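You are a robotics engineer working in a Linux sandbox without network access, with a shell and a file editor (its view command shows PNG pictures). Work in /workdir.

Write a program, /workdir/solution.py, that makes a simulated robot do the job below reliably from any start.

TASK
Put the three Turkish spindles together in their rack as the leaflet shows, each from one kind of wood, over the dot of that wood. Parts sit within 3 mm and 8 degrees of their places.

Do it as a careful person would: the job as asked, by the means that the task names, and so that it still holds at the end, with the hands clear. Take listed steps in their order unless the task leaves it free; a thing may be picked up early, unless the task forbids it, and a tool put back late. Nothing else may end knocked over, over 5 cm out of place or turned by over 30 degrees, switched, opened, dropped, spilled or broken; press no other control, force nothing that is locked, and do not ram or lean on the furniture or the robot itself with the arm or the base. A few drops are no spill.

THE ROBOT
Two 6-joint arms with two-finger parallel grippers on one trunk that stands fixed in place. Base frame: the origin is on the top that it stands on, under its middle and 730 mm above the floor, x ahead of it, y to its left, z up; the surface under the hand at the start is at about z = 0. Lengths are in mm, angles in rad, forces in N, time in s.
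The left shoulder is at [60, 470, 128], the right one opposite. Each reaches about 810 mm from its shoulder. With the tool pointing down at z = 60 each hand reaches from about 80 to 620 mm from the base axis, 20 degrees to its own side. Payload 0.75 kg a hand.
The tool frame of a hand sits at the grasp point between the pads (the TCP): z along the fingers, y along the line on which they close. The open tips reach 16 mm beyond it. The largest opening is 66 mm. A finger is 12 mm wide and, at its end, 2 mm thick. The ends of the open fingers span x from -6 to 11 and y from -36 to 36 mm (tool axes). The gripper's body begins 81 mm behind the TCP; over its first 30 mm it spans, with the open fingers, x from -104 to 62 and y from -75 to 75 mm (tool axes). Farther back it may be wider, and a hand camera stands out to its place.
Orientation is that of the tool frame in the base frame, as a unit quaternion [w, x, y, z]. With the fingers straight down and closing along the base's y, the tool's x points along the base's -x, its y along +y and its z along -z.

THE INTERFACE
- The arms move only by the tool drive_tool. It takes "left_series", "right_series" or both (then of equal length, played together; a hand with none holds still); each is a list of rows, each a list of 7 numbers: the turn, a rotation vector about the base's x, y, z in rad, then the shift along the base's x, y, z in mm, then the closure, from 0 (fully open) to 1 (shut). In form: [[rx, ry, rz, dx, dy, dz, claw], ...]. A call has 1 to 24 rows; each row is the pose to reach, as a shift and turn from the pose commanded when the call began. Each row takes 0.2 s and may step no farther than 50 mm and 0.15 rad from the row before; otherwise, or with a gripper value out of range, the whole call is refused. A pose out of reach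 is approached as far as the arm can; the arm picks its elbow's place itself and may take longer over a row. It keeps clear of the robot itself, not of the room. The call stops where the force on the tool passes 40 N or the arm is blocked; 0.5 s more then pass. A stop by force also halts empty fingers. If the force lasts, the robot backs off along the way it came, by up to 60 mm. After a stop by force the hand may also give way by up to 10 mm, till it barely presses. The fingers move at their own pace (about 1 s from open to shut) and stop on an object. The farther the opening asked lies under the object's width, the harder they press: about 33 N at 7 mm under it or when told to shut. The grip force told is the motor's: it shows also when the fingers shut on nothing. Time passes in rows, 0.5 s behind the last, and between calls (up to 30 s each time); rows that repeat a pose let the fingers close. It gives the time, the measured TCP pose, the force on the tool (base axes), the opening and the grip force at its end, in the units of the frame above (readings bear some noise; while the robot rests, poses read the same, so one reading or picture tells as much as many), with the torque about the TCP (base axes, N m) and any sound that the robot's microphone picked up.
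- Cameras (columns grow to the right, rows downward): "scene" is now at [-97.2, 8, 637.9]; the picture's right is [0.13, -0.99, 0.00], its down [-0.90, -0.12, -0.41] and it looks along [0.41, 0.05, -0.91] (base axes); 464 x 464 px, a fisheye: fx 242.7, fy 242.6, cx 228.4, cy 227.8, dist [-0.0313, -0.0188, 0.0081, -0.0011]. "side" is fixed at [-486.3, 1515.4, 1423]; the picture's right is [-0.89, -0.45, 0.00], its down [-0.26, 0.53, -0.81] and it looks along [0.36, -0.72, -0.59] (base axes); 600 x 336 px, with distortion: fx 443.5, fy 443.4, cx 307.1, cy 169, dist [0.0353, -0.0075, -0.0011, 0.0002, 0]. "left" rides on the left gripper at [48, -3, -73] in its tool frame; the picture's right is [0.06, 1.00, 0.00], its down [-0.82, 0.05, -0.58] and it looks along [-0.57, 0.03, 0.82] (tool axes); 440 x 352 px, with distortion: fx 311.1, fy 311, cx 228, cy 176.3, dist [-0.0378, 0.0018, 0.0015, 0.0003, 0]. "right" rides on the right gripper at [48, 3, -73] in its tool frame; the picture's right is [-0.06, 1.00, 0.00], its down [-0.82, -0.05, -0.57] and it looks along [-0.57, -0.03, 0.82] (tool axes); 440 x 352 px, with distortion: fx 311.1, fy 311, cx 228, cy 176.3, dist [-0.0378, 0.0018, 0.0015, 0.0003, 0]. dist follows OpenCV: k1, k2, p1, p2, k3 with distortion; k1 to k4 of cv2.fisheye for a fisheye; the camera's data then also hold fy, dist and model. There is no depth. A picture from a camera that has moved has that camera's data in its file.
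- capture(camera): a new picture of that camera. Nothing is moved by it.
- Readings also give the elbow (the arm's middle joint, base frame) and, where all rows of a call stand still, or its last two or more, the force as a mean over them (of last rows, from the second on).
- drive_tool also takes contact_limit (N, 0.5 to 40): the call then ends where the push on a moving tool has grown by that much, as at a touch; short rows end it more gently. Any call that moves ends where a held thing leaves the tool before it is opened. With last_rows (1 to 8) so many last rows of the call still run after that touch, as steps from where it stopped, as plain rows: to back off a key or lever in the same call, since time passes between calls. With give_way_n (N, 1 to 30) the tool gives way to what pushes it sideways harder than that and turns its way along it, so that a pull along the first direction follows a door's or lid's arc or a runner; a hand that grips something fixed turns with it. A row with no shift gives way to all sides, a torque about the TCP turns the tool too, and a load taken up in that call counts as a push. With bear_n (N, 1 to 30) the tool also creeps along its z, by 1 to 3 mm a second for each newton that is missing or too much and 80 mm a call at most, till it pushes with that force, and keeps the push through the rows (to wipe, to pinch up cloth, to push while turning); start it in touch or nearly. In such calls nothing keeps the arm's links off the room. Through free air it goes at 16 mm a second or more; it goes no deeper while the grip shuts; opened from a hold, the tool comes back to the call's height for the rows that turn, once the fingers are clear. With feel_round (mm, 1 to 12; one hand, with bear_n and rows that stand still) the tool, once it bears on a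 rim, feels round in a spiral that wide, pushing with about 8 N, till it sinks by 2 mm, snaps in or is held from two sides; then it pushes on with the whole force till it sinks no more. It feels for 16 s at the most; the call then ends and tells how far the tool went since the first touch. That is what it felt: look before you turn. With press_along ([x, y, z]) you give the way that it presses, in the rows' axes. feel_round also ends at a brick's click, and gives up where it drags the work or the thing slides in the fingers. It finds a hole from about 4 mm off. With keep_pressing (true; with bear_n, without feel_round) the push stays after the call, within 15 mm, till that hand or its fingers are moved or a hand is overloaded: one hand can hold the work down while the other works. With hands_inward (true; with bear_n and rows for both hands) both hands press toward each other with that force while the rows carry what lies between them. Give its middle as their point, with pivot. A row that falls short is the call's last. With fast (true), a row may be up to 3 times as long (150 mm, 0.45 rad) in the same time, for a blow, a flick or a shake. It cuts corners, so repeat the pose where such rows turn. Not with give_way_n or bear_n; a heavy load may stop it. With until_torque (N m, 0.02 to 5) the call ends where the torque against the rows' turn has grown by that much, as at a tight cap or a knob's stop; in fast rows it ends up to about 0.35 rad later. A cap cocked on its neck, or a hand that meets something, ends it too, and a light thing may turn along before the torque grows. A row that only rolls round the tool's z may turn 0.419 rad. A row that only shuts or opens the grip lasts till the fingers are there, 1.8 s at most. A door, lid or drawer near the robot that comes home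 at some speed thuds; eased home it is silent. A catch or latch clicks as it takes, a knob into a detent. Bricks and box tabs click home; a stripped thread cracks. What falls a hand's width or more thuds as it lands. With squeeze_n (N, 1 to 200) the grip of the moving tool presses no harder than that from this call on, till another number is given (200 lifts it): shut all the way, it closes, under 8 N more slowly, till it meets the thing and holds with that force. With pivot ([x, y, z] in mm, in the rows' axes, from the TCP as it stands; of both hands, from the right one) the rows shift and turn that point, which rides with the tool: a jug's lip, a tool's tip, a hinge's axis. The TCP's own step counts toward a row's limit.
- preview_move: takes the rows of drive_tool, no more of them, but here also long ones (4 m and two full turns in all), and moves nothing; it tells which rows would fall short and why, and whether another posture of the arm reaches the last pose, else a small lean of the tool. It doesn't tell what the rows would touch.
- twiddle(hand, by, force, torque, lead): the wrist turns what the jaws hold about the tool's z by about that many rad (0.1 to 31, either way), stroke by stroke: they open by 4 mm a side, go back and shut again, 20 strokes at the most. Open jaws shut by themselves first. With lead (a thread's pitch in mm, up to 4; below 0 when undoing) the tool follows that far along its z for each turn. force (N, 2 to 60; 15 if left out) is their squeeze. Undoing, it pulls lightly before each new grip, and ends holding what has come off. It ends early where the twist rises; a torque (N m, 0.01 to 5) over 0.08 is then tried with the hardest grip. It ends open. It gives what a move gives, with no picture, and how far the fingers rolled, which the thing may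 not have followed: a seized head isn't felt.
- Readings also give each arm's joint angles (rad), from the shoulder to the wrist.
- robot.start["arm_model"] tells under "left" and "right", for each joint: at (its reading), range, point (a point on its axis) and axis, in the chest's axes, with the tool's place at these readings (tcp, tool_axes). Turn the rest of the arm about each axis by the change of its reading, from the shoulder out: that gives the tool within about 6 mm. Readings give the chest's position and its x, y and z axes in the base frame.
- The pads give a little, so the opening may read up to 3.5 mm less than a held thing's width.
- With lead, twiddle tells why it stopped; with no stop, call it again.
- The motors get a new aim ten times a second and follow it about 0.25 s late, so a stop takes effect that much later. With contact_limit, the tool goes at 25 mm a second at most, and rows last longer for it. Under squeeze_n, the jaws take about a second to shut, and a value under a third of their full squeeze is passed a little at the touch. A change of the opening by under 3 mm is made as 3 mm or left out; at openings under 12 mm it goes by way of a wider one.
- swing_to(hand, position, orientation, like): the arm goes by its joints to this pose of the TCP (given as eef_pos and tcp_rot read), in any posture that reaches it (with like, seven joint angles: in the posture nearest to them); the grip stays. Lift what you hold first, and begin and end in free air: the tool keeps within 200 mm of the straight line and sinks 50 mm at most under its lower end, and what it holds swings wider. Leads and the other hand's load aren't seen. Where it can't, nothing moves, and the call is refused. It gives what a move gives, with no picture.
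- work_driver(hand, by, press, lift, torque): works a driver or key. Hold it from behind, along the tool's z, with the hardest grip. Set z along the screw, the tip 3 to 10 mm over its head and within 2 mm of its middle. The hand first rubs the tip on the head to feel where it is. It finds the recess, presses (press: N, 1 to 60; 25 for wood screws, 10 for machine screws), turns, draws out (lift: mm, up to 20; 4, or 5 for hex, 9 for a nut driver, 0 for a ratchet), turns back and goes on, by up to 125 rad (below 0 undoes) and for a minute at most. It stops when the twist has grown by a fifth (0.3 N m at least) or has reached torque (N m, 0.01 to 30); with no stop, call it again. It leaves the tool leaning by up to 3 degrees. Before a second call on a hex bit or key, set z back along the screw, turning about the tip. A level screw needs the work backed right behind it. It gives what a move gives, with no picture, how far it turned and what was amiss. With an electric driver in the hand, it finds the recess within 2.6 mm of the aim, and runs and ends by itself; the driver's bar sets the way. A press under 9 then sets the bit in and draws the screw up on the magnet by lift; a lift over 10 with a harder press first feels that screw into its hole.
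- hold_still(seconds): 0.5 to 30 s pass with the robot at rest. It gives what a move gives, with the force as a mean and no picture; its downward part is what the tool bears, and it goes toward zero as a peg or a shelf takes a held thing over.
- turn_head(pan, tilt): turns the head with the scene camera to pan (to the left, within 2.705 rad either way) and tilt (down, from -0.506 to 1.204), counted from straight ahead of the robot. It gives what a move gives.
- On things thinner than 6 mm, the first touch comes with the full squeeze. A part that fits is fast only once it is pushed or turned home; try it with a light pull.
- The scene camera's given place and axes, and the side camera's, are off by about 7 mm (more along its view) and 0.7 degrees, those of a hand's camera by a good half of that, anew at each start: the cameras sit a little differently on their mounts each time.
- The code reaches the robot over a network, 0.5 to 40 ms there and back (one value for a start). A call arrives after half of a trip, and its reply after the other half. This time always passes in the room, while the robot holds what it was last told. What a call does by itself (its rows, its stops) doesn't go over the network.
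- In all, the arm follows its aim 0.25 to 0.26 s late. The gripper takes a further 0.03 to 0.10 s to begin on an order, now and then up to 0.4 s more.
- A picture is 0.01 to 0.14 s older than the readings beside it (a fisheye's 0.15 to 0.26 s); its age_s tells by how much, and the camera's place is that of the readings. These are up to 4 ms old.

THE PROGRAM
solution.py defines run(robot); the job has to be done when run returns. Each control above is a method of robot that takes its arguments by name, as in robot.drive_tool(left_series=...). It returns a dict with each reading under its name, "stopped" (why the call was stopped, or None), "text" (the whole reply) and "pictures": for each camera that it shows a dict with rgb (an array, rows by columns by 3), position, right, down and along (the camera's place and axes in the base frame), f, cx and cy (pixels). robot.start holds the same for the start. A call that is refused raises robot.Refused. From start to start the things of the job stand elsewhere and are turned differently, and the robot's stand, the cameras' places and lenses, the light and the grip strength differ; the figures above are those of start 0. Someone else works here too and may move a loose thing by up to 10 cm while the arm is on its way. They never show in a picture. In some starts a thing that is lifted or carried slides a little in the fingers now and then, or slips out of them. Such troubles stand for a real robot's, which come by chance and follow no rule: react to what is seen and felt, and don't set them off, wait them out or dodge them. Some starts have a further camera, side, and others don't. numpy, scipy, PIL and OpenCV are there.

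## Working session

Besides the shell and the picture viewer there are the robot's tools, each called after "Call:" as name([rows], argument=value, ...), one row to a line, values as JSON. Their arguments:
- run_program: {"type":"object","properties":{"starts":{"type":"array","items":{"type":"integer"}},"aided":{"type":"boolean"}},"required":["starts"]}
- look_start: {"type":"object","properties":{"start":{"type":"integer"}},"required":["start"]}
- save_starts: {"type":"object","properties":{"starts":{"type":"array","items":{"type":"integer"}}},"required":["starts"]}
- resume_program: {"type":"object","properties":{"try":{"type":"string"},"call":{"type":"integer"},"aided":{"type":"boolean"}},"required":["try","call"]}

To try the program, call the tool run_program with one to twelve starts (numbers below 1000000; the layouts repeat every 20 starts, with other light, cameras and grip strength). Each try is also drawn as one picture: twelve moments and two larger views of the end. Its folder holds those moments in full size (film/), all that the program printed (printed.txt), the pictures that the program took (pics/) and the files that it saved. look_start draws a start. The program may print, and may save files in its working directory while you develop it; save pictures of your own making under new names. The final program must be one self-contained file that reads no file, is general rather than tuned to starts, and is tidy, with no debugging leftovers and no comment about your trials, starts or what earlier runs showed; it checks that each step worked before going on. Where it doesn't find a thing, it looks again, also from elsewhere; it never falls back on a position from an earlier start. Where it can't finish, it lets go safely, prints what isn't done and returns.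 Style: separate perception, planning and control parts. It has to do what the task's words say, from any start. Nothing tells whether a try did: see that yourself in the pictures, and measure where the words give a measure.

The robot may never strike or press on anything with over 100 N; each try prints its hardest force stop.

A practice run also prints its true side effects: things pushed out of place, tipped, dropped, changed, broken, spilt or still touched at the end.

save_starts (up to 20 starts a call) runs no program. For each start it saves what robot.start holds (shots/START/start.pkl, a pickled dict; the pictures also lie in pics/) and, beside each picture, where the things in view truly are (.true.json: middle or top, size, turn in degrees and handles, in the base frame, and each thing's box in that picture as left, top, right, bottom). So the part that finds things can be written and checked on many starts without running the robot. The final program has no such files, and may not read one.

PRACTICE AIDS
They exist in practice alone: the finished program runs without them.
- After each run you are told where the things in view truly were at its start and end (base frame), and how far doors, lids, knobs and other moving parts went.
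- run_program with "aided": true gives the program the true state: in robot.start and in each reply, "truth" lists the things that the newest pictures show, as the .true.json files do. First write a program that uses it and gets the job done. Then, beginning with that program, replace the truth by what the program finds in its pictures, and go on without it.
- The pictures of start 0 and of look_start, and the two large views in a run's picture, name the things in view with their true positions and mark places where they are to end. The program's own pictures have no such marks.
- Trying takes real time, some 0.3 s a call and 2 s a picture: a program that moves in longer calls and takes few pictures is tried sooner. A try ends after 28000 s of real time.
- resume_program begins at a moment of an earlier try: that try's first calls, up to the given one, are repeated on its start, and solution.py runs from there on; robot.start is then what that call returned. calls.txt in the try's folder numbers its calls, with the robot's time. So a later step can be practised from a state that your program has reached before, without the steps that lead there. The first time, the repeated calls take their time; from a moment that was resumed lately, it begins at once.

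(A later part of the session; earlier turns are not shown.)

```bash
cd /workdir/w && cat src/d_scene.py
```

```text
# =============================================================================
# Perception: one Kalman filter over the arms' errors and the things' poses
# =============================================================================

class Belief:
    """The joint covariance of all nodes, six rows for each."""

    def __init__(self):
        self.nodes = []
        self.covariance = np.zeros((0, 0))

    def add(self, node, covariance):
        start = len(self.covariance)
        self.covariance = np.pad(self.covariance, (0, 6))
        self.covariance[start:, start:] = covariance
        self.nodes.append(node)
        return slice(start, start + 6)

    def fade(self, node, keep, covariance):
        """Keeps a share of what is known of a node's error and adds new doubt."""
        self.covariance[node.rows] *= keep
        self.covariance[:, node.rows] *= keep
        self.covariance[node.rows, node.rows] += covariance

    def adopt(self, node, parent):
        """Lets a node ride with another parent from now on, where it is."""
        local = inverse(parent.pose()) @ node.pose()
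        mapping = np.eye(len(self.covariance))
        mapping[node.rows] = node.jacobian(parent)
        self.covariance = mapping @ self.covariance @ mapping.T
        node.parent, node.local = parent, local

    def update(self, node, camera, fit):
        """Takes in a fit of the node in the camera, discounted for errors that edges share."""
        trust = 1 / (1 + fit.amount * fit.support / 16)
        guess, jacobian = node.pose(camera), node.jacobian(camera)
        white = np.linalg.solve(fit.spread, jacobian)
        cross = self.covariance @ white.T
        gain = cross @ np.linalg.inv(np.eye(6) + trust * fit.information @ white @ cross)
        change = gain @ (trust * (fit.information + np.eye(6)) @ fit.step)
        self._nudge(change)
        miss = untwist(inverse(node.pose(camera)) @ guess @ twist(jacobian @ change))
        self._nudge(cross @ np.linalg.solve(white @ cross + 1e-4 * np.eye(6),
                                            np.linalg.solve(fit.spread, miss)))
        self.covariance -= gain @ (trust * fit.information) @ cross.T
        self.covariance = (self.covariance + self.covariance.T) / 2

    def _nudge(self, change):
        for node in self.nodes:
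            node.nudge(change[node.rows])


def doubt(turns, shifts, about=np.eye(4)):
    """The covariance of a twist with these deviations along the axes of a frame."""
    carried = adjoint(about) * np.r_[np.broadcast_to(turns, 3), np.broadcast_to(shifts, 3)]
    return carried @ carried.T


class Node:
    """A frame whose pose in its parent is being estimated."""

    def __init__(self, belief, parent, local, covariance):
        self.belief, self.parent, self.local = belief, parent, local
        self.rows = belief.add(self, covariance)

    def pose(self, relative_to=None):
        pose = self.local if self.parent is None else self.parent.pose() @ self.local
        return pose if relative_to is None else inverse(relative_to.pose()) @ pose

    def jacobian(self, relative_to=None):
        """This frame's own twist for a change of the filter's state."""
        if self.parent is None:
            jacobian = np.zeros((6, len(self.belief.covariance)))
        else:
            jacobian = adjoint(inverse(self.local)) @ self.parent.jacobian()
        jacobian[:, self.rows] += self.local_jacobian()
        if relative_to is not None:
            jacobian -= adjoint(relative_to.pose(self)) @ relative_to.jacobian()
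        return jacobian

    def local_jacobian(self):
        return np.eye(6)

    def nudge(self, change):
        self.local = self.local @ twist(change)


class Joints(Node):
    """An arm's chain of joints, whose readings are off by unknown angles."""

    def __init__(self, belief, base, side):
        self.side, self.readings, self.offsets = side, np.zeros(6), np.zeros(6)
        super().__init__(belief, base, np.eye(4),
                         np.diag([0.02, 0.015, 0.015, 0.045, 0.04, 0.04]) ** 2)

    def local_jacobian(self):
        return tool_jacobian(self.side, self.readings + self.offsets)

    def nudge(self, change):
        self.offsets = self.offsets + change
        self.local = tool_pose(self.side, self.readings + self.offsets)


class Hand:
    """Where an arm's tool and camera truly are."""

    def __init__(self, belief, side):
        self.belief, self.side = belief, side
        self.base = Node(belief, None, np.eye(4), doubt(0.005, (7, 4, 3), shift(*shoulder(side))))
        self.joints = Joints(belief, self.base, side)
        self.palm = Node(belief, self.joints, np.eye(4), doubt(0.003, (0.7, 0.7, 2.0)))
        self.tool = Node(belief, self.palm, np.eye(4), np.zeros((6, 6)))
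        self.camera = Node(belief, self.tool, camera_mount(side), doubt(0.005, (2.5, 2.5, 4.5)))
        self.opening = FULL_OPENING

    def moved_to(self, readings):
        """The tool's flex, which no joint offset explains, holds only for postures nearby."""
        keep = math.exp(-np.linalg.norm(readings - self.joints.readings) / 1.0)
        self.belief.fade(self.tool, keep, (1 - keep ** 2) * doubt(0.003, 0.6) + doubt(0.0004, 0.06))
        self.tool.local = twist(untwist(self.tool.local) * keep)
        self.joints.readings = readings
        self.joints.nudge(np.zeros(6))

    def postures(self, pose):
        """The joint readings at which the tool has this true pose."""
        nominal = inverse(self.base.local) @ pose @ inverse(self.palm.local @ self.tool.local)
        return [q - self.joints.offsets for q in joint_solutions(self.side, nominal)]

    def posture_near(self, pose, near):
        return min(self.postures(pose), key=lambda q: abs(q - near).sum(), default=None)

    def links(self, readings):
        """The true frames of the links at these readings, the tool's last."""
        links = [self.base.local @ link
                 for link in link_poses(self.side, readings + self.joints.offsets)]
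        return [*links[:-1], links[-1] @ self.palm.local @ self.tool.local]


class Body(Node):
    """A thing of the job. While it is not located, it is left out of all reckoning."""

    def __init__(self, belief, kind):
        super().__init__(belief, None, np.eye(4), np.zeros((6, 6)))
        self.kind, self.shape = kind, SHAPES[kind]
        self.located = False

    def __str__(self):
        return self.kind

    def put(self, parent, local, covariance):
        self.parent, self.local, self.located = parent, local, True
        self.belief.fade(self, 0.0, covariance)

    def turn(self, turned):
        """Takes another frame of the thing for its own."""
        back, covariance = adjoint(inverse(turned)), self.belief.covariance
        covariance[self.rows] = back @ covariance[self.rows]
        covariance[:, self.rows] = covariance[:, self.rows] @ back.T
        self.local = self.local @ turned

    def level_doubt(self, slide, spin, rise=0.0, tilt=0.0):
        """A doubt along the world's axes, about the thing's own middle."""
        return doubt((tilt, tilt, spin), (slide, slide, rise), frame(self.pose()[:3, :3].T))


class Part(Body):
    """A part of a spindle, with the evidence for each wood that its colours have given."""

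    def __init__(self, belief, kind, wood):
        super().__init__(belief, kind)
        self.wood, self.votes = wood, np.zeros(len(WOODS))
        self.inspected = False

    def __str__(self):
        return f'{self.wood} {self.kind}'

    def rest_doubts(self):
        """The ways in which a part at rest may lie otherwise than thought: slid, tipped or both."""
        return (self.level_doubt(1.5, 0.03), self.level_doubt(1.5, 0.03, 3, 0.07),
                self.level_doubt(8, 0.15), self.level_doubt(8, 0.15, 4, 0.15))

    def grip_doubt(self, slide, pivot):
        """The doubt of a part that may have slid and pivoted between the pads."""
        askew = 0.008 + 0.1 * pivot
        return doubt((askew, pivot, askew), (slide, 0.2, slide), inverse(self.local) @ shift(*FINGERTIP))


# =============================================================================
# Perception: the scene
# =============================================================================

WOODS = ('walnut', 'padauk', 'maple')
PART_KINDS = ('thick arm', 'thin arm', 'shaft')
WOOD_TONES = np.array([(0.41, 0.4, 4.45), (0.88, 0.38, 4.7), (0.1, 0.26, 5.3)])
RESTING = {'thick arm': (shift(z=THICK_HALF[2]), shift(z=THICK_HALF[1]) @ rot_x(math.pi / 2)),
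           'thin arm': (shift(z=THIN_HALF[2] + 3), shift(z=THIN_HALF[1]) @ rot_x(math.pi / 2)),
           'shaft': tuple(shift(z=5.5) @ rot_y(way * (math.pi / 2 - 0.06)) for way in (1, -1))}
SEAT_PLAY = {'thick arm': doubt((0.003, 0.003, 0.006), (0.35, 0.25, 0.15)),
             'thin arm': doubt((0.01, 0.012, 0.015), (1.2, 0.4, 0.25)),
             'shaft': doubt((0.012, 0.012, 0), (0.3, 0.3, 0.7))}


def wood_votes(tones):
    """The log likelihood of each wood for these tones, above 0 where it fits them."""
    if len(tones) < 3:
        return np.zeros(len(WOODS))
    misses = (np.median(tones, axis=0) - WOOD_TONES) / (0.14, 0.18, 0.4)
    return 5 - 0.5 * np.minimum((misses ** 2).sum(1), 25)


def sort_woods(votes):
    """The likeliest woods of three things that are each of another wood."""
    order = max(itertools.permutations(range(len(WOODS))),
                key=lambda order: sum(row[k] for row, k in zip(votes, order)))
    return [WOODS[k] for k in order]


@dataclass
class Sighting:
    """A fit of one kind of thing, from a guess of its pose in the world."""
    kind: str
    guess: np.ndarray
    covariance: np.ndarray
    fit: Fit


class Scene:
    """All that is known of the hands and the things, and the ways to learn more from a picture."""

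    def __init__(self):
        self.belief = Belief()
        self.world = Node(self.belief, None, np.eye(4), np.zeros((6, 6)))
        self.hands = {side: Hand(self.belief, side) for side in MIRROR}
        self.rack, self.board, self.stand = (Body(self.belief, kind)
                                             for kind in ('rack', 'board', 'stand'))
        self.parts = [Part(self.belief, kind, wood) for wood in WOODS for kind in PART_KINDS]
        self.blocks = [Body(self.belief, 'block') for _ in WOODS]
        self.scout = Body(self.belief, 'block')
        self.dot_votes = np.zeros((len(CRADLES), len(WOODS)))

    def bodies(self):
        every = (self.rack, self.board, self.stand, *self.parts, *self.blocks)
        return [body for body in every if body.located]

    def spindle(self, wood):
        """The parts of one wood, in the order in which they are put together."""
        return [part for kind in PART_KINDS for part in self.parts
                if (part.wood, part.kind) == (wood, kind)]

    def cradle(self, wood):
        """The y, in the rack's frame, of the cradle over the dot of a wood."""
        return CRADLES[sort_woods(self.dot_votes).index(wood)]

    def racked(self, wood):
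        """The parts of one wood that have been put into the rack."""
        return [part for part in self.spindle(wood) if part.located and part.parent is self.rack]

    def seat(self, part):
        """A part's place in the rack's frame."""
        middle = shift(0, self.cradle(part.wood), PLATE_TOP + THICK_HALF[2])
        return {'thick arm': middle @ rot_z(math.pi / 2), 'thin arm': middle,
                'shaft': middle @ shift(z=THICK_HALF[2] - SHAFT_SHOULDER)}[part.kind]

    def assume_seated(self, part):
        part.put(self.rack, self.seat(part), SEAT_PLAY[part.kind])

    def floor_at(self, position):
        """The height of the board or the table under a position."""
        x, y, _ = apply(inverse(self.board.pose()), position)
        return BOARD_TOP if abs(x) < 165 and abs(y) < 440 else 0.0

    def occluders(self, picture, but=None):
        return [(body.shape, body.pose(picture.camera)) for body in self.bodies()
                if body not in (but, self.board)]

    def expected(self, picture, body):
        """How much of a body's edges a picture should show."""
        return Outline(picture, body.shape, body.pose(picture.camera),
                       self.occluders(picture, body)).weights.sum()

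    # ----- colours -----

    def votes_at(self, picture, points, but=None):
        """The wood votes for those points, given in the camera's frame, that are in sight."""
        seen = in_sight(picture, points, self.occluders(picture, but))
        return wood_votes(picture.tones_at(points[seen]))

    def stands_out(self, picture, sighting):
        """Whether a sighting is of one even wood, which ends where the part would."""
        axis, half, height = (2, -SHAFT_TIP, 0) if sighting.kind == 'shaft' else (0, 48, 4)
        along = np.arange(-half - 22, half + 23, 2)
        pose = sighting.fit.pose
        up = picture.camera.pose()[2, :3] * (THICK_HALF[2] if sighting.kind == 'thick arm' else height)
        points = pose[:3, 3] + up + along[:, None] * pose[:3, axis]
        if not picture.shows(points[[0, -1]]).all():
            return False
        seen = in_sight(picture, points, self.occluders(picture))
        along, tones = along[seen], picture.tones_at(points[seen])
        own = tones[(abs(along) > 12) & (abs(along) < half - 8)]
        if len(own) < 12 or wood_votes(own).max() < 0:
            return False
        scale = (0.1, 0.1, 0.25)
        roughness = np.percentile(np.linalg.norm(np.diff(own, axis=0) / scale, axis=1), 75)
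        apart = np.linalg.norm((tones - np.median(own, axis=0)) / scale, axis=1)
        beyond = [apart[way * along > half + 10] for way in (1, -1)]
        return roughness < 0.9 and all(np.median(end) > 0.7 for end in beyond if len(end) > 1)

    def vote(self, picture, part):
        part.votes += self.votes_at(picture, apply(part.pose(picture.camera), part.shape.core), part)
        alike = [other for other in self.parts if other.kind == part.kind]
        for other, wood in zip(alike, sort_woods([other.votes for other in alike])):
            other.wood = wood

    def read_dots(self, picture):
        ring = np.array([(DOT_X + 5 * math.cos(a), 5 * math.sin(a), DOT_Z + 0.5) for a in range(6)])
        for votes, y in zip(self.dot_votes, CRADLES):
            votes += self.votes_at(picture, apply(self.rack.pose(picture.camera), ring + (0, y, 0)))

    # ----- following what is known -----

    def fit(self, picture, node, shape, extra=0.0, turned=np.eye(4)):
        """Fits a shape near where the filter expects it, with extra doubt and a trial turn."""
        jacobian = node.jacobian(picture.camera)
        back = adjoint(inverse(turned))
        expected = back @ (jacobian @ self.belief.covariance @ jacobian.T + extra) @ back.T
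        spread = np.linalg.cholesky(1.5 * expected + doubt(0.002, 0.15))
        return match(picture, shape, node.pose(picture.camera) @ turned, spread,
                     self.occluders(picture, node))

    def observe(self, picture, body, *doubts, turns=(), least=0.55, credit=0.98):
        """Updates a body from a picture, if it shows there.

        The doubts and turns are ways in which it may have moved; their evidence counts by the credit.
        """
        options = [(0.0, np.eye(4), 1.0)]
        options += [(extra, turned, credit) for extra in doubts for turned in (np.eye(4), *turns)]
        results = []
        for extra, turned, share in options:
            fit = self.fit(picture, body, body.shape, extra, turned)
            if (fit and fit.amount >= 14 and fit.support >= least
                    and self.votes_at(picture, apply(fit.pose, body.shape.core), body).max() >= 0):
                results.append((share * fit.evidence, fit, extra, turned))
        if not results:
            return None
        _, fit, extra, turned = max(results, key=lambda result: result[0])
        self.belief.fade(body, 1.0, extra)
        body.turn(turned)
        self.belief.update(body, picture.camera, fit)
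        if body is self.rack:
            self.read_dots(picture)
        elif body in self.parts:
            self.vote(picture, body)
        return fit

    def calibrate(self, picture, hand):
        """Learns the camera's place in the hand from the fingers that it shows."""
        fit = self.fit(picture, hand.tool, finger_shape(hand.opening))
        if fit is None or fit.support < 0.72:
            return False
        self.belief.update(hand.tool, hand.camera, fit)
        return True

    def take_in_hand(self, hand, part, across):
        """The pads have squared the part up and centred it."""
        local = part.pose(hand.tool)
        normal = local[:3, :3] @ across
        squaring = twist([*np.cross(normal, (0, np.sign(normal[1]), 0)), 0, 0, 0])
        local = shift(*FINGERTIP) @ squaring @ shift(*-FINGERTIP) @ local
        local[1, 3] = 0
        part.put(hand.tool, local, 0.0)
        self.belief.fade(part, 1.0, part.grip_doubt(1.2, 0.03))

    # ----- searching for what is not -----

    def grounded(self, picture, shape, pose):
        """A guess moved along its line of sight if it is at the wrong one of board and table."""
        corners = apply(pose, shape.corners)
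        rise = np.mean([self.floor_at(corner) for corner in corners]) - corners[:, 2].min()
        ray = pose[:3, 3] - picture.camera.pose()[:3, 3]
        return shift(*ray * rise / ray[2]) @ pose if abs(rise) > 3.5 else pose

    def search(self, picture, kind, guesses, rise, tilt):
        """The places near the guesses where the picture shows a shape, the best first."""
        shape, found = SHAPES[kind], []
        for pose in sweep(picture, shape, guesses, self.occluders(picture), 4):
            pose = self.grounded(picture, shape, pose) if kind in PART_KINDS else pose
            self.scout.put(self.world, pose, 0.0)
            covariance = self.scout.level_doubt(5, 0.07, rise, tilt)
            fit = self.fit(picture, self.scout, shape, covariance)
            if fit and fit.amount >= 35 and np.linalg.norm(fit.step) < 4.5:
                found.append(Sighting(kind, pose, covariance, fit))
        return sorted(found, key=lambda sighting: -sighting.fit.score)

    def locate(self, picture, body, sighting):
        body.put(self.world, sighting.guess, sighting.covariance)
        self.belief.update(body, picture.camera, sighting.fit)
        if body in self.parts:
            body.votes[:], body.inspected = 0, False
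            self.vote(picture, body)

    def search_furniture(self, picture, body):
        """Looks for the rack, the board or the leaflet stand all over the table."""
        xs = range(420, 661, CELL) if body is self.stand else range(200, 441, CELL)
        height = BOARD_TOP if body is self.rack else 0.0
        guesses = [shift(x, y, height) @ rot_z(math.radians(yaw)) for x in xs
                   for y in range(-240, 241, CELL) for yaw in range(-24, 25, 4)]
        body.located = False
        for sighting in self.search(picture, body.kind, guesses, 0.3, 0.003):
            if sighting.fit.support > 0.5:
                self.locate(picture, body, sighting)
                return True
        return False

    def places_in_view(self, picture):
        """Points on the table, one for each cell, that the picture shows from near by."""
        places = np.array([(x, y, self.floor_at((x, y, 0)))
                           for x in range(90, 580, CELL) for y in range(-540, 541, CELL)])
        seen = apply(inverse(picture.camera.pose()), places)
        inside = (abs(picture.project(seen) - picture.centre) < picture.centre + 20).all(1)
        return places[inside & (np.linalg.norm(seen, axis=1) < 440)]

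    def search_parts(self, picture):
        """Locates the parts that lie in a picture or stand in their blocks."""
        places, sightings = self.places_in_view(picture), []
        self.search_seats(picture)
        self.search_blocks(picture, places)
        for kind in filter(self.missing, PART_KINDS):
            guesses = [shift(*place) @ rot_z(math.radians(yaw)) @ resting for place in places
                       for resting in RESTING[kind] for yaw in range(0, 180, 10)]
            sightings += self.search(picture, kind, guesses, 3.0, 0.01)
        taken = [(body.shape, body.pose(picture.camera))
                 for body in (*self.parts, *self.blocks) if body.located]
        for sighting in sorted(sightings, key=lambda sighting: -sighting.fit.score):
            shape, fit = SHAPES[sighting.kind], sighting.fit
            far_behind = 2 * apply(fit.pose, shape.core)
            if fit.support > 0.68 and in_sight(picture, far_behind, taken).mean() > 0.7:
                taken.append((shape, fit.pose))
                part = self.missing(sighting.kind)
                if part and self.stands_out(picture, sighting):
                    self.locate(picture, part, sighting)

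    def missing(self, kind):
        return next((part for part in self.parts if part.kind == kind and not part.located), None)

    def search_seats(self, picture):
        """A part that was lost near its seat may be in it."""
        for part in self.parts:
            last = part.parent, part.local
            if (not part.located and part.parent is not None
                    and gap(part.pose(self.rack), self.seat(part))[0] < 100):
                self.assume_seated(part)
                part.inspected = False
                if not self.observe(picture, part, *part.rest_doubts(), least=0.72, credit=0.8):
                    (part.parent, part.local), part.located = last, False

    def search_blocks(self, picture, places):
        guesses = [shift(*place) @ rot_z(heading(self.board.pose())) for place in places
                   if not all(block.located for block in self.blocks)]
        for sighting in self.search(picture, 'block', guesses, 0.3, 0.003):
            block = next((block for block in self.blocks if not block.located), None)
            if block and sighting.fit.support > 0.7 and all(
                    gap(sighting.fit.pose, other.pose(picture.camera))[0] > 25
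                    for other in self.blocks if other.located):
                self.locate(picture, block, sighting)
        for block in self.blocks:
            shaft = self.missing('shaft')
            if shaft and block.located and not any(
                    part.located and part.parent is block for part in self.parts):
                shaft.put(block, shift(z=-SHAFT_TIP),
                          doubt((0.025, 0.025, 0), (1, 1, 0.5), shift(z=SHAFT_TIP)))
                shaft.votes[:], shaft.inspected = 0, False
                shaft.located = self.observe(picture, shaft, least=0.62) is not None
```

```bash
cd /workdir/w && cat src/e_plan.py src/f_arm.py
```

```text
# =============================================================================
# Planning
# =============================================================================

def box_spheres(x, y, z):
    """Spheres (x, y, z, radius) that cover a box with some millimetres to spare."""
    axes = [np.linspace(low + 7, high - 7, math.ceil((high - low - 14) / 18) + 1)
            for low, high in (x, y, z)]
    return [(*centre, 13.0) for centre in itertools.product(*axes)]


PALM_SPHERES = np.array([*box_spheres((-28, 28), (-75, 75), (-111, -81)),
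                         *box_spheres((-104, -28), (-24, 24), (-125, -81)),
                         *box_spheres((28, 68), (-24, 24), (-111, -62)),
                         *((0, 0, z, 45) for z in (-135, -165, -200))])
FINGER_SPHERES = np.array([(x, y, 16 - back, 0.7 + 0.05 * back)
                           for back in (0, 4, 9, 15, 22, 30, 39, 49, 60, 72)
                           for x in np.linspace(-1.45 - 0.372 * back, 8.4 + 0.195 * back, 3)
                           for y in (0, 2.1 + 0.436 * back)])
FINGER_ROOM = 7.0
TIGHT_ROOM = 4.0
ROLL_LEAN = math.radians(37)
TABLE_DEPTH, TABLE_HALF_WIDTH = 680.0, 640.0


@dataclass
class Grasp:
    """The tool's pose on a part, the axis and width that it grips and the way that it leaves."""
    tool: np.ndarray
    across: np.ndarray
    width: float
    way_off: np.ndarray
    cost: float
    give: float = 0.0
    room: float = FINGER_ROOM

    @property
    def opening(self):
        return self.width + 2 * self.room

    @property
    def rolled(self):
        return abs(self.across[2]) > 0.7

    def as_held(self, part):
        """The grasp as it has turned out; the fingers may then graze what the part is set on."""
        return replace(self, tool=inverse(part.local), give=2.0,
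                       room=TIGHT_ROOM if self.rolled else FINGER_ROOM)


@dataclass
class Reach:
    """A posture that has a part at a pose; turn takes the part's frame to the grasp's."""
    cost: float
    posture: np.ndarray
    turn: np.ndarray


@dataclass
class Pick:
    """A hand and a grasp to take a part with; as a relay, only to put it down elsewhere."""
    side: str
    grasp: Grasp
    reach: Reach
    cost: float
    relay: bool


def bar_grasp(half, along, depth, tilt, lean=0, rolled=False):
    """Grips a bar from above, the fingertips down to a depth below its top."""
    width, height = half[:0:-1] if rolled else half[1:]
    tilt, lean = math.radians(tilt), math.radians(lean)
    height += 5 * abs(math.sin(tilt)) + (width + FINGER_ROOM) * abs(math.sin(lean)) - depth
    roll = rot_x(math.pi / 2 * rolled)
    tool = (roll @ shift(along, -height * math.tan(lean), height) @ rot_x(lean) @ rot_y(-tilt)
            @ TOOL_DOWN @ shift(*-FINGERTIP))
    return Grasp(tool, roll[:3, 1], 2 * width, (roll @ rot_x(lean))[:3, 2],
                 2 * tilt ** 2 + 4 * abs(lean) + abs(along) / 40)


def shaft_grasp(tilt, beyond):
    """Grips the knob from the side, the fingertips that far beyond its axis."""
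    tool = (shift(z=KNOB_MIDDLE) @ rot_y(math.radians(tilt)) @ TOOL_DOWN
            @ shift(-FINGERTIP[0], 0, beyond - FINGERTIP[2]))
    return Grasp(tool, np.array([0.0, 1, 0]), 2 * KNOB_RADIUS, -tool[:3, 2],
                 abs(tilt - 68) / 20 + (6 - beyond) / 3)


def final_grasps(kind):
    """The grasps in which a part can be put into the spindle."""
    if kind == 'thick arm':
        return [bar_grasp(THICK_HALF, along, 16, tilt)
                for along in (0, -8) for tilt in (0, 10, 20, 30, -10, -20)]
    if kind == 'thin arm':
        return [bar_grasp(THIN_HALF, -26, 6.8, tilt) for tilt in (0, 10, 20, 30)]
    return [shaft_grasp(tilt, beyond) for tilt in (62, 68, 74) for beyond in (6, 3.5)]


def relay_grasps(kind):
    """The grasps in which a part can be carried to a handier place, or rolled over."""
    if kind == 'shaft':
        return [shaft_grasp(tilt, 3.5) for tilt in (50, 70, 90, 110, 130)]
    half, depth = (THICK_HALF, 16) if kind == 'thick arm' else (THIN_HALF, 6.8)
    leans = (0, 12, -12, 24, -24, 34, -34) if kind == 'thick arm' else (0,)
    places = list(itertools.product((0, -24, 24), (0, 20, 40, -20, -40)))
    return [*(bar_grasp(half, along, depth, tilt, lean) for along, tilt in places for lean in leans),
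            *(bar_grasp(half, along, 9, tilt, rolled=True) for along, tilt in places)]


def symmetries(kind):
    if kind == 'shaft':
        return [rot_z(math.radians(spin)) for spin in range(0, 360, 10)]
    return [np.eye(4), rot_x(math.pi), rot_y(math.pi), rot_z(math.pi)]


def misfit(kind, pose, goal):
    """How far the worst end or edge of a part is from where it would be at a goal."""
    points = (np.array([(0, 0, -20.0), (0, 0, 50)]) if kind == 'shaft' else
              np.array([(48.0, 0, 0), (-48, 0, 0), (0, 10, 0), (0, 0, 10)]))
    turns = [np.eye(4)] if kind == 'shaft' else symmetries(kind)
    return min(np.linalg.norm(apply(pose @ turn, points) - apply(goal, points), axis=1).max()
               for turn in turns)


def circle(pose, direction, radius):
    """The pose carried once round a direction that is about square to the base's y."""
    first = unit(np.cross(direction, (0, 1, 0)))
    second = np.cross(first, direction)
    angles = np.arange(9 if radius else 0) * np.pi / 4
    return [shift(*radius * (math.cos(a) * first + math.sin(a) * second)) @ pose for a in angles]


def posture_cost(q):
    """How ill a posture suits: near a joint's end, a straight wrist, a stretched or folded arm."""
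    margin = min((q - JOINT_LOW).min(), (JOINT_HIGH - q).min())
    wrist, elbow = abs(q[4]), q[2] - ELBOW_BEND
    out = UPPER_ARM * math.sin(q[1] + ELBOW_BEND) + FOREARM * math.sin(q[1] + q[2])
    if margin < 0.12 or wrist < 0.25 or elbow < 0.55 or out < 90 or q[0] < -0.7:
        return math.inf
    return (2 * max(0.5 - margin, 0) + 3 * max(0.6 - wrist, 0) + 2 * max(1.0 - elbow, 0)
            + 2 * max(-0.1 - q[0], 0) + 0.1 * abs(q[3]) + 0.05 * abs(q[5]))


class Planner:
    """Chooses grasps, viewpoints and ways that keep clear of all that the scene knows."""

    def __init__(self, scene):
        self.scene = scene

    def obstacles(self, *but):
        things = [(body.shape, inverse(body.pose())) for body in self.scene.bodies() if body not in but]
        return [*things, (SHAPES['trunk'], np.eye(4))]

    @staticmethod
    def room(spheres, obstacles):
        """Each sphere's distance from the work space's bounds and the obstacles, up to 50 mm."""
        x, y, z, radius = spheres.T
        room = np.min([z, TABLE_DEPTH - x, TABLE_HALF_WIDTH - abs(y)], axis=0) - radius
        for shape, back in obstacles:
            points = apply(back, spheres[:, :3])
            near = np.linalg.norm(points, axis=1) - spheres[:, 3] < shape.radius + 50
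            if near.any():
                room[near] = np.minimum(room[near], shape.distance(points[near]) - spheres[near, 3])
        return room

    def clearance(self, hand, q, opening, obstacles, load=None):
        """The room round the fingers with their load, and round the rest of the arm."""
        links = hand.links(q)
        finger = FINGER_SPHERES + (0, opening / 2, 0, 0)
        near = [finger, finger * (1, -1, 1, 1)]
        if load is not None:
            points = apply(load.local, np.vstack([load.shape.corners[::2], load.shape.core]))
            near.append(np.c_[points, np.full(len(points), 2.0)])
        local = np.vstack([*near, PALM_SPHERES])
        forearm = np.c_[np.linspace(links[2][:3, 3], links[3][:3, 3], 7), np.full(7, 42.0)]
        room = self.room(np.vstack([np.c_[apply(links[-1], local[:, :3]), local[:, 3]], forearm]),
                         obstacles)
        count = len(local) - len(PALM_SPHERES)
        return room[:count].min(), room[count:].min()

    def reach(self, hand, grasp, pose, turns, obstacles, offsets=()):
        """The best way to have a part at a pose in a grasp, and at these offsets from it."""
        options = []
        for turn in turns:
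            tool = pose @ turn @ grasp.tool
            if tool[2, 2] < -0.15:
                options += [(posture_cost(q), q, turn, tool) for q in hand.postures(tool)]
        best = None
        for cost, q, turn, tool in sorted(options, key=lambda option: option[0]):
            if cost >= (best.cost if best else math.inf):
                break
            off = (pose @ turn)[:3, :3] @ grasp.way_off
            postures = [q, *(hand.posture_near(shift(*offset) @ tool, q)
                             for offset in (20 * off, 45 * off, *offsets))]
            if any(posture is None for posture in postures):
                continue
            rooms = np.array([self.clearance(hand, posture, grasp.opening, obstacles)
                              for posture in postures])
            cost = max(map(posture_cost, postures)) + max(15 - rooms[:, 1].min(), 0) / 10
            if (rooms > (-grasp.give, 0)).all() and cost < (best.cost if best else math.inf):
                best = Reach(cost, q, turn)
        return best

    def pick_reach(self, hand, part, pose, grasp, obstacles):
        """The fingers must close about level on a part."""
        slope = 0.1 if part.kind == 'shaft' else 0.5
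        turns = [turn for turn in symmetries(part.kind)
                 if abs((pose @ turn)[2, :3] @ grasp.across) < slope]
        return self.reach(hand, grasp, pose, turns, obstacles, [(0, 0, 60)])

    def seat_pose(self, part):
        return self.scene.rack.pose() @ self.scene.seat(part)

    def way_in(self, part):
        """The direction in which a part goes into its seat, and from how far before it."""
        rack = self.scene.rack.pose()
        return {'thick arm': (-rack[:3, 2], 16), 'thin arm': (rack[:3, 0], 64),
                'shaft': (-rack[:3, 2], 95)}[part.kind]

    def way_out(self, part):
        """The shift that frees a part from its spindle, its block or the table."""
        direction, distance = self.way_in(part)
        ahead = self.seat_pose(part)[:3, 3] - part.pose()[:3, 3]
        if part.parent is self.scene.rack and np.linalg.norm(np.cross(ahead, direction)) < 8:
            return direction * min(ahead @ direction - distance - 3, 0)
        return np.array([0, 0, 55.0 if part.kind == 'shaft' else 25.0])

    def seat_reach(self, hand, part, grasp):
        """The best way to bring a part to its seat in a grasp."""
        direction, distance = self.way_in(part)
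        start = -direction * distance
        turns = [np.eye(4)] if part.kind == 'thin arm' else symmetries(part.kind)
        return self.reach(hand, grasp, self.seat_pose(part), turns, self.obstacles(part),
                          [start / 2, start, start + (0, 0, 30)])

    def seatings(self, part):
        """The hands and grasps that can put a part in, with their costs, the cheapest first."""
        options = [(side, grasp, self.seat_reach(hand, part, grasp))
                   for side, hand in self.scene.hands.items() for grasp in final_grasps(part.kind)]
        return sorted(((side, grasp, grasp.cost + reach.cost) for side, grasp, reach in options
                       if reach), key=lambda option: option[2])

    def best_pick(self, part, pose, options, relay):
        obstacles, best = self.obstacles(part), None
        for side, grasp, cost in options:
            if best and cost >= best.cost:
                break
            reach = self.pick_reach(self.scene.hands[side], part, pose, grasp, obstacles)
            if reach and (best is None or cost + reach.cost < best.cost):
                best = Pick(side, grasp, reach, cost + reach.cost, relay)
        return best

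    def pick(self, part, relayed):
        """How to take a part: straight to its seat unless that is much worse than a relay."""
        seatings = self.seatings(part)
        direct = self.best_pick(part, part.pose(), seatings, False)
        if direct and (relayed or direct.cost < seatings[0][2] + 2):
            return direct
        options = [(side, grasp, grasp.cost) for side in MIRROR for grasp in relay_grasps(part.kind)]
        relay = self.best_pick(part, part.pose(), sorted(options, key=lambda option: option[2]), True)
        if direct and (relay is None or direct.cost < seatings[0][2] + 2 + relay.cost):
            return direct
        if relay is None:
            raise Trouble(f'no hand can take the {part} where it lies')
        return relay

    def spots(self, part):
        """Free places on the table where a part lies flat."""
        obstacles = self.obstacles(part, self.scene.board)
        resting = shift(z=THIN_HALF[2]) if part.kind == 'thin arm' else RESTING[part.kind][0]
        outline = [(x, 0, 30) for x in np.linspace(-60, 60, 7)]
        for x, y, yaw in itertools.product((112, 136, 210), range(-225, 301, 75), range(0, 180, 45)):
            pose = shift(x, y) @ rot_z(math.radians(yaw))
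            floors = {self.scene.floor_at(apply(pose, (a, b, 0))) for a in (-55, 55) for b in (-30, 30)}
            spheres = np.c_[apply(pose, outline), np.full(7, 10.0)]
            if len(floors) == 1 and self.room(spheres, obstacles).min() > 12:
                yield shift(z=max(floors)) @ pose @ resting

    def drop_off(self, hand, part, grasp):
        """Where and how to put a held part down so that it is best taken to its seat from there.

        Returns the pose to let go in, the pose that it then rests in and the arm's posture.
        A bar that is held on its side is set on an edge, leaning so far that it falls flat.
        """
        obstacles, seatings, best = self.obstacles(part), self.seatings(part), None
        leans = [np.eye(4)]
        if grasp.rolled:
            _, width, height = THICK_HALF if part.kind == 'thick arm' else THIN_HALF
            rise = width * math.sin(ROLL_LEAN) + height * (math.cos(ROLL_LEAN) - 1)
            leans = [shift(z=rise) @ rot_x(way * ROLL_LEAN) for way in (1, -1)]
        for spot, lean in itertools.product(self.spots(part), leans):
            turns = [turn for turn in symmetries(part.kind)
                     if part.kind != 'shaft' or abs((spot @ turn)[2, 1]) < 0.1]
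            reach = self.reach(hand, grasp, spot @ lean, turns, obstacles, [(0, 0, 50)])
            if reach and (best is None or reach.cost + seatings[0][2] < best[0]):
                onward = self.best_pick(part, spot, seatings, False)
                cost = reach.cost + (onward.cost if onward else 50)
                if best is None or cost < best[0]:
                    best = cost, spot @ lean @ reach.turn, spot @ reach.turn, reach.posture
        if best is None:
            raise Trouble(f'there is no place to put the {part} down')
        return best[1:]

    def hover(self, hand, tool, near, load=None):
        """A pose at or above the tool's from which the arm can swing freely, with its posture."""
        obstacles, best = self.obstacles(load), None
        inward = unit((shoulder(hand.side) - tool[:3, 3]) * (1, 1, 0))
        for rise in (0, 20, 40, 70, 105, 140):
            for back in (0, 0.3, 0.6):
                pose = shift(*(inward * back * rise + (0, 0, rise))) @ tool
                q = hand.posture_near(pose, near)
                if q is not None and posture_cost(q) < math.inf:
                    room = min(self.clearance(hand, q, hand.opening, obstacles, load))
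                    if room > 22:
                        return pose, q
                    if best is None or room > best[0]:
                        best = room, pose, q
        if best is None:
            raise Trouble(f'the {hand.side} hand has no room to come and go')
        return best[1:]

    def route(self, hand, goal, load=None):
        """Postures to swing through on the way to a goal."""
        obstacles, start = self.obstacles(load), hand.joints.readings

        def room(q):
            return min(self.clearance(hand, q, hand.opening, obstacles, load))

        ends = [(q, room(q)) for q in (start, goal)]

        def shortfall(postures, worst):
            """By how much a way misses the room that is wished for; stops early beyond the worst."""
            short = 0.0
            for a, b in zip(postures, postures[1:]):
                for q in np.linspace(a, b, math.ceil(abs(a - b).max() / 0.05) + 2)[1:]:
                    wish = min(30, *(end_room - 3 + 40 * abs(q - end).max() for end, end_room in ends))
                    short = max(short, 1 - room(q) / max(wish, 1) if wish > 0 else 0)
                    if short >= worst or hand.links(q)[-1][0, 3] < 60:
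                        return math.inf
            return short

        def raised(q, lift):
            return q - (0, lift, 0, 0, 0, 0)

        middle, random = (start + goal) / 2, np.random.default_rng(0)
        routes = [[], *([raised(middle, lift)] for lift in (0.15, 0.3)),
                  *([raised(start, lift), raised(goal, lift)] for lift in (0.15, 0.3, 0.45, 0.6)),
                  *([raised(middle, 0.2) + random.normal(0, 0.25, 6)] for _ in range(30))]
        best, least = None, 0.7
        for vias in routes:
            if least > 0 and all(posture_cost(q) < math.inf for q in vias):
                short = shortfall([start, *vias, goal], least)
                if short < least:
                    best, least = [*vias, goal], short
        if best is None:
            raise Trouble(f'the {hand.side} hand has no free way')
        return best

    def viewpoints(self, hand, points, distance, but, earlier):
        """Costs and postures for the hand's camera to see the points, unlike from earlier eyes."""
        target, obstacles, options = points.mean(0), self.obstacles(), []
        hiders = self.obstacles(but)
        length = unit(points[-1] - target) if but else np.zeros(3)
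        sight = hand.camera.local[:3, :3] @ unit(np.array([0, -0.16, 1]))
        for azimuth, tilt in itertools.product(range(0, 360, 20), (-20, 0, 20, 35)):
            tool = rot_z(math.radians(azimuth)) @ rot_y(-math.radians(tilt)) @ TOOL_DOWN
            eye = target - tool[:3, :3] @ sight * distance
            tool[:3, 3] = eye - tool[:3, :3] @ hand.camera.local[:3, 3]
            q = min(hand.postures(tool), key=posture_cost, default=None)
            if q is None or posture_cost(q) == math.inf or tool[0, 3] < 90:
                continue
            if min(self.clearance(hand, q, FULL_OPENING, obstacles)) > 28:
                hidden = np.zeros(len(points), bool)
                for shape, back in hiders:
                    hidden |= shape.hides(apply(back, eye), apply(back, points))
                novelty = min((np.linalg.norm(unit(eye - target) - unit(other - target))
                               for other in earlier), default=1.0)
                options.append((posture_cost(q) + 6 * hidden.mean() + (tilt + 10) ** 2 / 800
                                + 4 * (unit(eye - target) @ length) ** 2
                                - 2 * min(novelty, 0.8) + 0.15 * abs(q - hand.joints.readings).max(), q))
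        return options


# =============================================================================
# Control
# =============================================================================

class Arm:
    """Moves one arm by true poses, making up for its joints' sag and friction."""

    def __init__(self, robot, hand):
        self.robot, self.hand, self.side = robot, hand, hand.side
        self.trim = {1: np.zeros(6), -1: np.zeros(6)}
        self.claw = 0.0
        self.load = self.grasp = None
        self.tries = 0
        self.way_back = []
        self._read(robot.start)
        self.command = tool_pose(self.side, self.q)

    @property
    def q(self):
        return self.hand.joints.readings

    def pose(self):
        return self.hand.tool.pose()

    def _read(self, reply):
        w, x, y, z = reply[f'{self.side}_tcp_rot']
        pose = frame(Rotation.from_quat([x, y, z, w]).as_matrix(), reply[f'{self.side}_eef_pos'])
        coarse = np.delete(reply[f'{self.side}_joint angles'], 2)
        fine = (q for q in joint_solutions(self.side, pose) if abs(q - coarse).max() < 0.02)
        self.hand.moved_to(next(fine, coarse))
        self.hand.opening, self.time = reply[f'{self.side}_width'], reply['time_s']

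    def _lag(self, q, directions):
        """How far the joints rest from their command after moving these ways (0: relaxed)."""
        elbow = UPPER_ARM * math.sin(q[1] + ELBOW_BEND)
        load = abs(10 * elbow + 12 * (elbow + FOREARM * math.sin(q[1] + q[2]))) / 1000
        rising = np.array([-3, 3, -1.5, -2.5, -4, -4]) / 1000 + self.trim[1]
        falling = np.array([3, 9 + 4.6 * load, 15, 3.5, 5, 4]) / 1000 + self.trim[-1]
        return (rising + falling) / 2 + directions * (rising - falling) / 2

    def _drive(self, commands):
        """Plays joint commands, one for each row."""
        poses = []
        for q in commands:
            last, pose = poses[-1] if poses else self.command, tool_pose(self.side, q)
            distance, angle = gap(last, pose)
            count = math.ceil(max(distance / 48, angle / 0.14, 1))
            poses += [blend(last, pose, (k + 1) / count) for k in range(count)]
        for first in range(0, len(poses), 24):
            origin, batch = self.command, poses[first:first + 24]
            rows = [[*untwist(pose @ inverse(origin))[:3].tolist(),
                     *(pose[:3, 3] - origin[:3, 3]).tolist(), self.claw] for pose in batch]
            reply = self.robot.drive_tool(**{f'{self.side}_series': rows})
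            self._read(reply)
            self.command = batch[-1]
            if reply['stopped'] or 'out of reach' in reply['text']:
                self.command = tool_pose(self.side, self.q)
                raise Trouble(f'the {self.side} arm was stopped: {reply["stopped"]}')

    def swing(self, goal):
        """Goes to a posture straight by the joints, in legs that the tool's path barely bends in."""
        start, middle = self.q, (self.q + goal) / 2
        first, midway, last = (tool_pose(self.side, q)[:3, 3] for q in (start, middle, goal))
        straight = (midway[2] > min(first[2], last[2]) - 25
                    and np.linalg.norm(midway - (first + last) / 2) < 150)
        if not (straight and self._swing_leg(goal)):
            if abs(goal - start).max() < 0.3:
                raise Trouble(f'the {self.side} arm finds no way')
            self.swing(middle)
            self.swing(goal)

    def _swing_leg(self, goal):
        command = goal - self._lag(goal, np.sign(goal - self.q))
        pose = tool_pose(self.side, command)
        x, y, z, w = Rotation.from_matrix(pose[:3, :3]).as_quat().tolist()
        try:
            reply = self.robot.swing_to(hand=self.side, position=pose[:3, 3].tolist(),
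                                        orientation=[w, x, y, z],
                                        like=np.insert(command, 2, 0).tolist())
        except self.robot.Refused:
            return False
        self._read(reply)
        self.command = pose
        if reply['stopped']:
            self.command = tool_pose(self.side, self.q)
            raise Trouble(f'the {self.side} arm was stopped: {reply["stopped"]}')
        if abs(self.q - goal).max() > 0.3:
            raise Trouble(f'the {self.side} arm did not arrive')
        return True

    def glide(self, *targets, pace=8.0, free=True):
        """Moves along straight lines through these poses, at a pace in mm for each row.

        Where the way is free, what the joints fall short by is learned as friction.
        """
        path, start = [self.q], self.pose()
        for target in targets:
            distance, angle = gap(start, target)
            count = math.ceil(max(distance / pace, angle / 0.06, 1))
            for k in range(count):
                q = self.hand.posture_near(blend(start, target, (k + 1) / count), path[-1])
                if q is None or abs(q - path[-1]).max() > 0.5:
                    raise Trouble(f'the {self.side} arm cannot follow a straight line here')
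                path.append(q)
            start = target
        moves = np.diff(path, axis=0)
        directions = np.sign(moves) * (abs(moves) * len(moves) > 0.0004)
        commands = [q - self._lag(q, way) for q, way in zip(path, [directions[0], *directions])]
        self._drive([*commands, *commands[-1:] * 3, path[-1] - self._lag(path[-1], 0)]
                    if free else [*commands, commands[-1]])
        if free:
            miss = (self.q - path[-1]).clip(-0.006, 0.006)
            for way in (1, -1):
                learned = self.trim[way] + 0.5 * miss * (directions[-1] == way)
                self.trim[way] = learned.clip(-0.025, 0.025)

    def settle(self, target, point=FINGERTIP, tolerance=0.3, tries=5):
        """Glides to a pose until a point of the tool is there; returns what it still misses by."""
        for _ in range(tries):
            self.glide(target)
            miss = np.linalg.norm(apply(self.pose(), point) - apply(target, point))
            if miss < tolerance and gap(self.pose(), target)[1] < 0.006:
                break
        return miss

    def relax(self):
        """Takes the push off whatever the hand touches."""
        self._drive([self.q - self._lag(self.q, 0)])

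    def grip(self, opening):
        """Moves the fingers, with the arm relaxed; an opening of 0 grips."""
        self.relax()
        self.claw = 1 - opening / FULL_OPENING
        self._drive([self.q - self._lag(self.q, 0)] * 6)

    def picture(self, masked=True):
        camera = self.hand.camera
        picture = Picture(self.robot.capture(camera=self.side)['pictures'][self.side], camera)
        if masked:
            picture.mask_out([apply(inverse(camera.local), polygon)
                              for polygon in finger_silhouettes(self.hand.opening)])
        return picture
```

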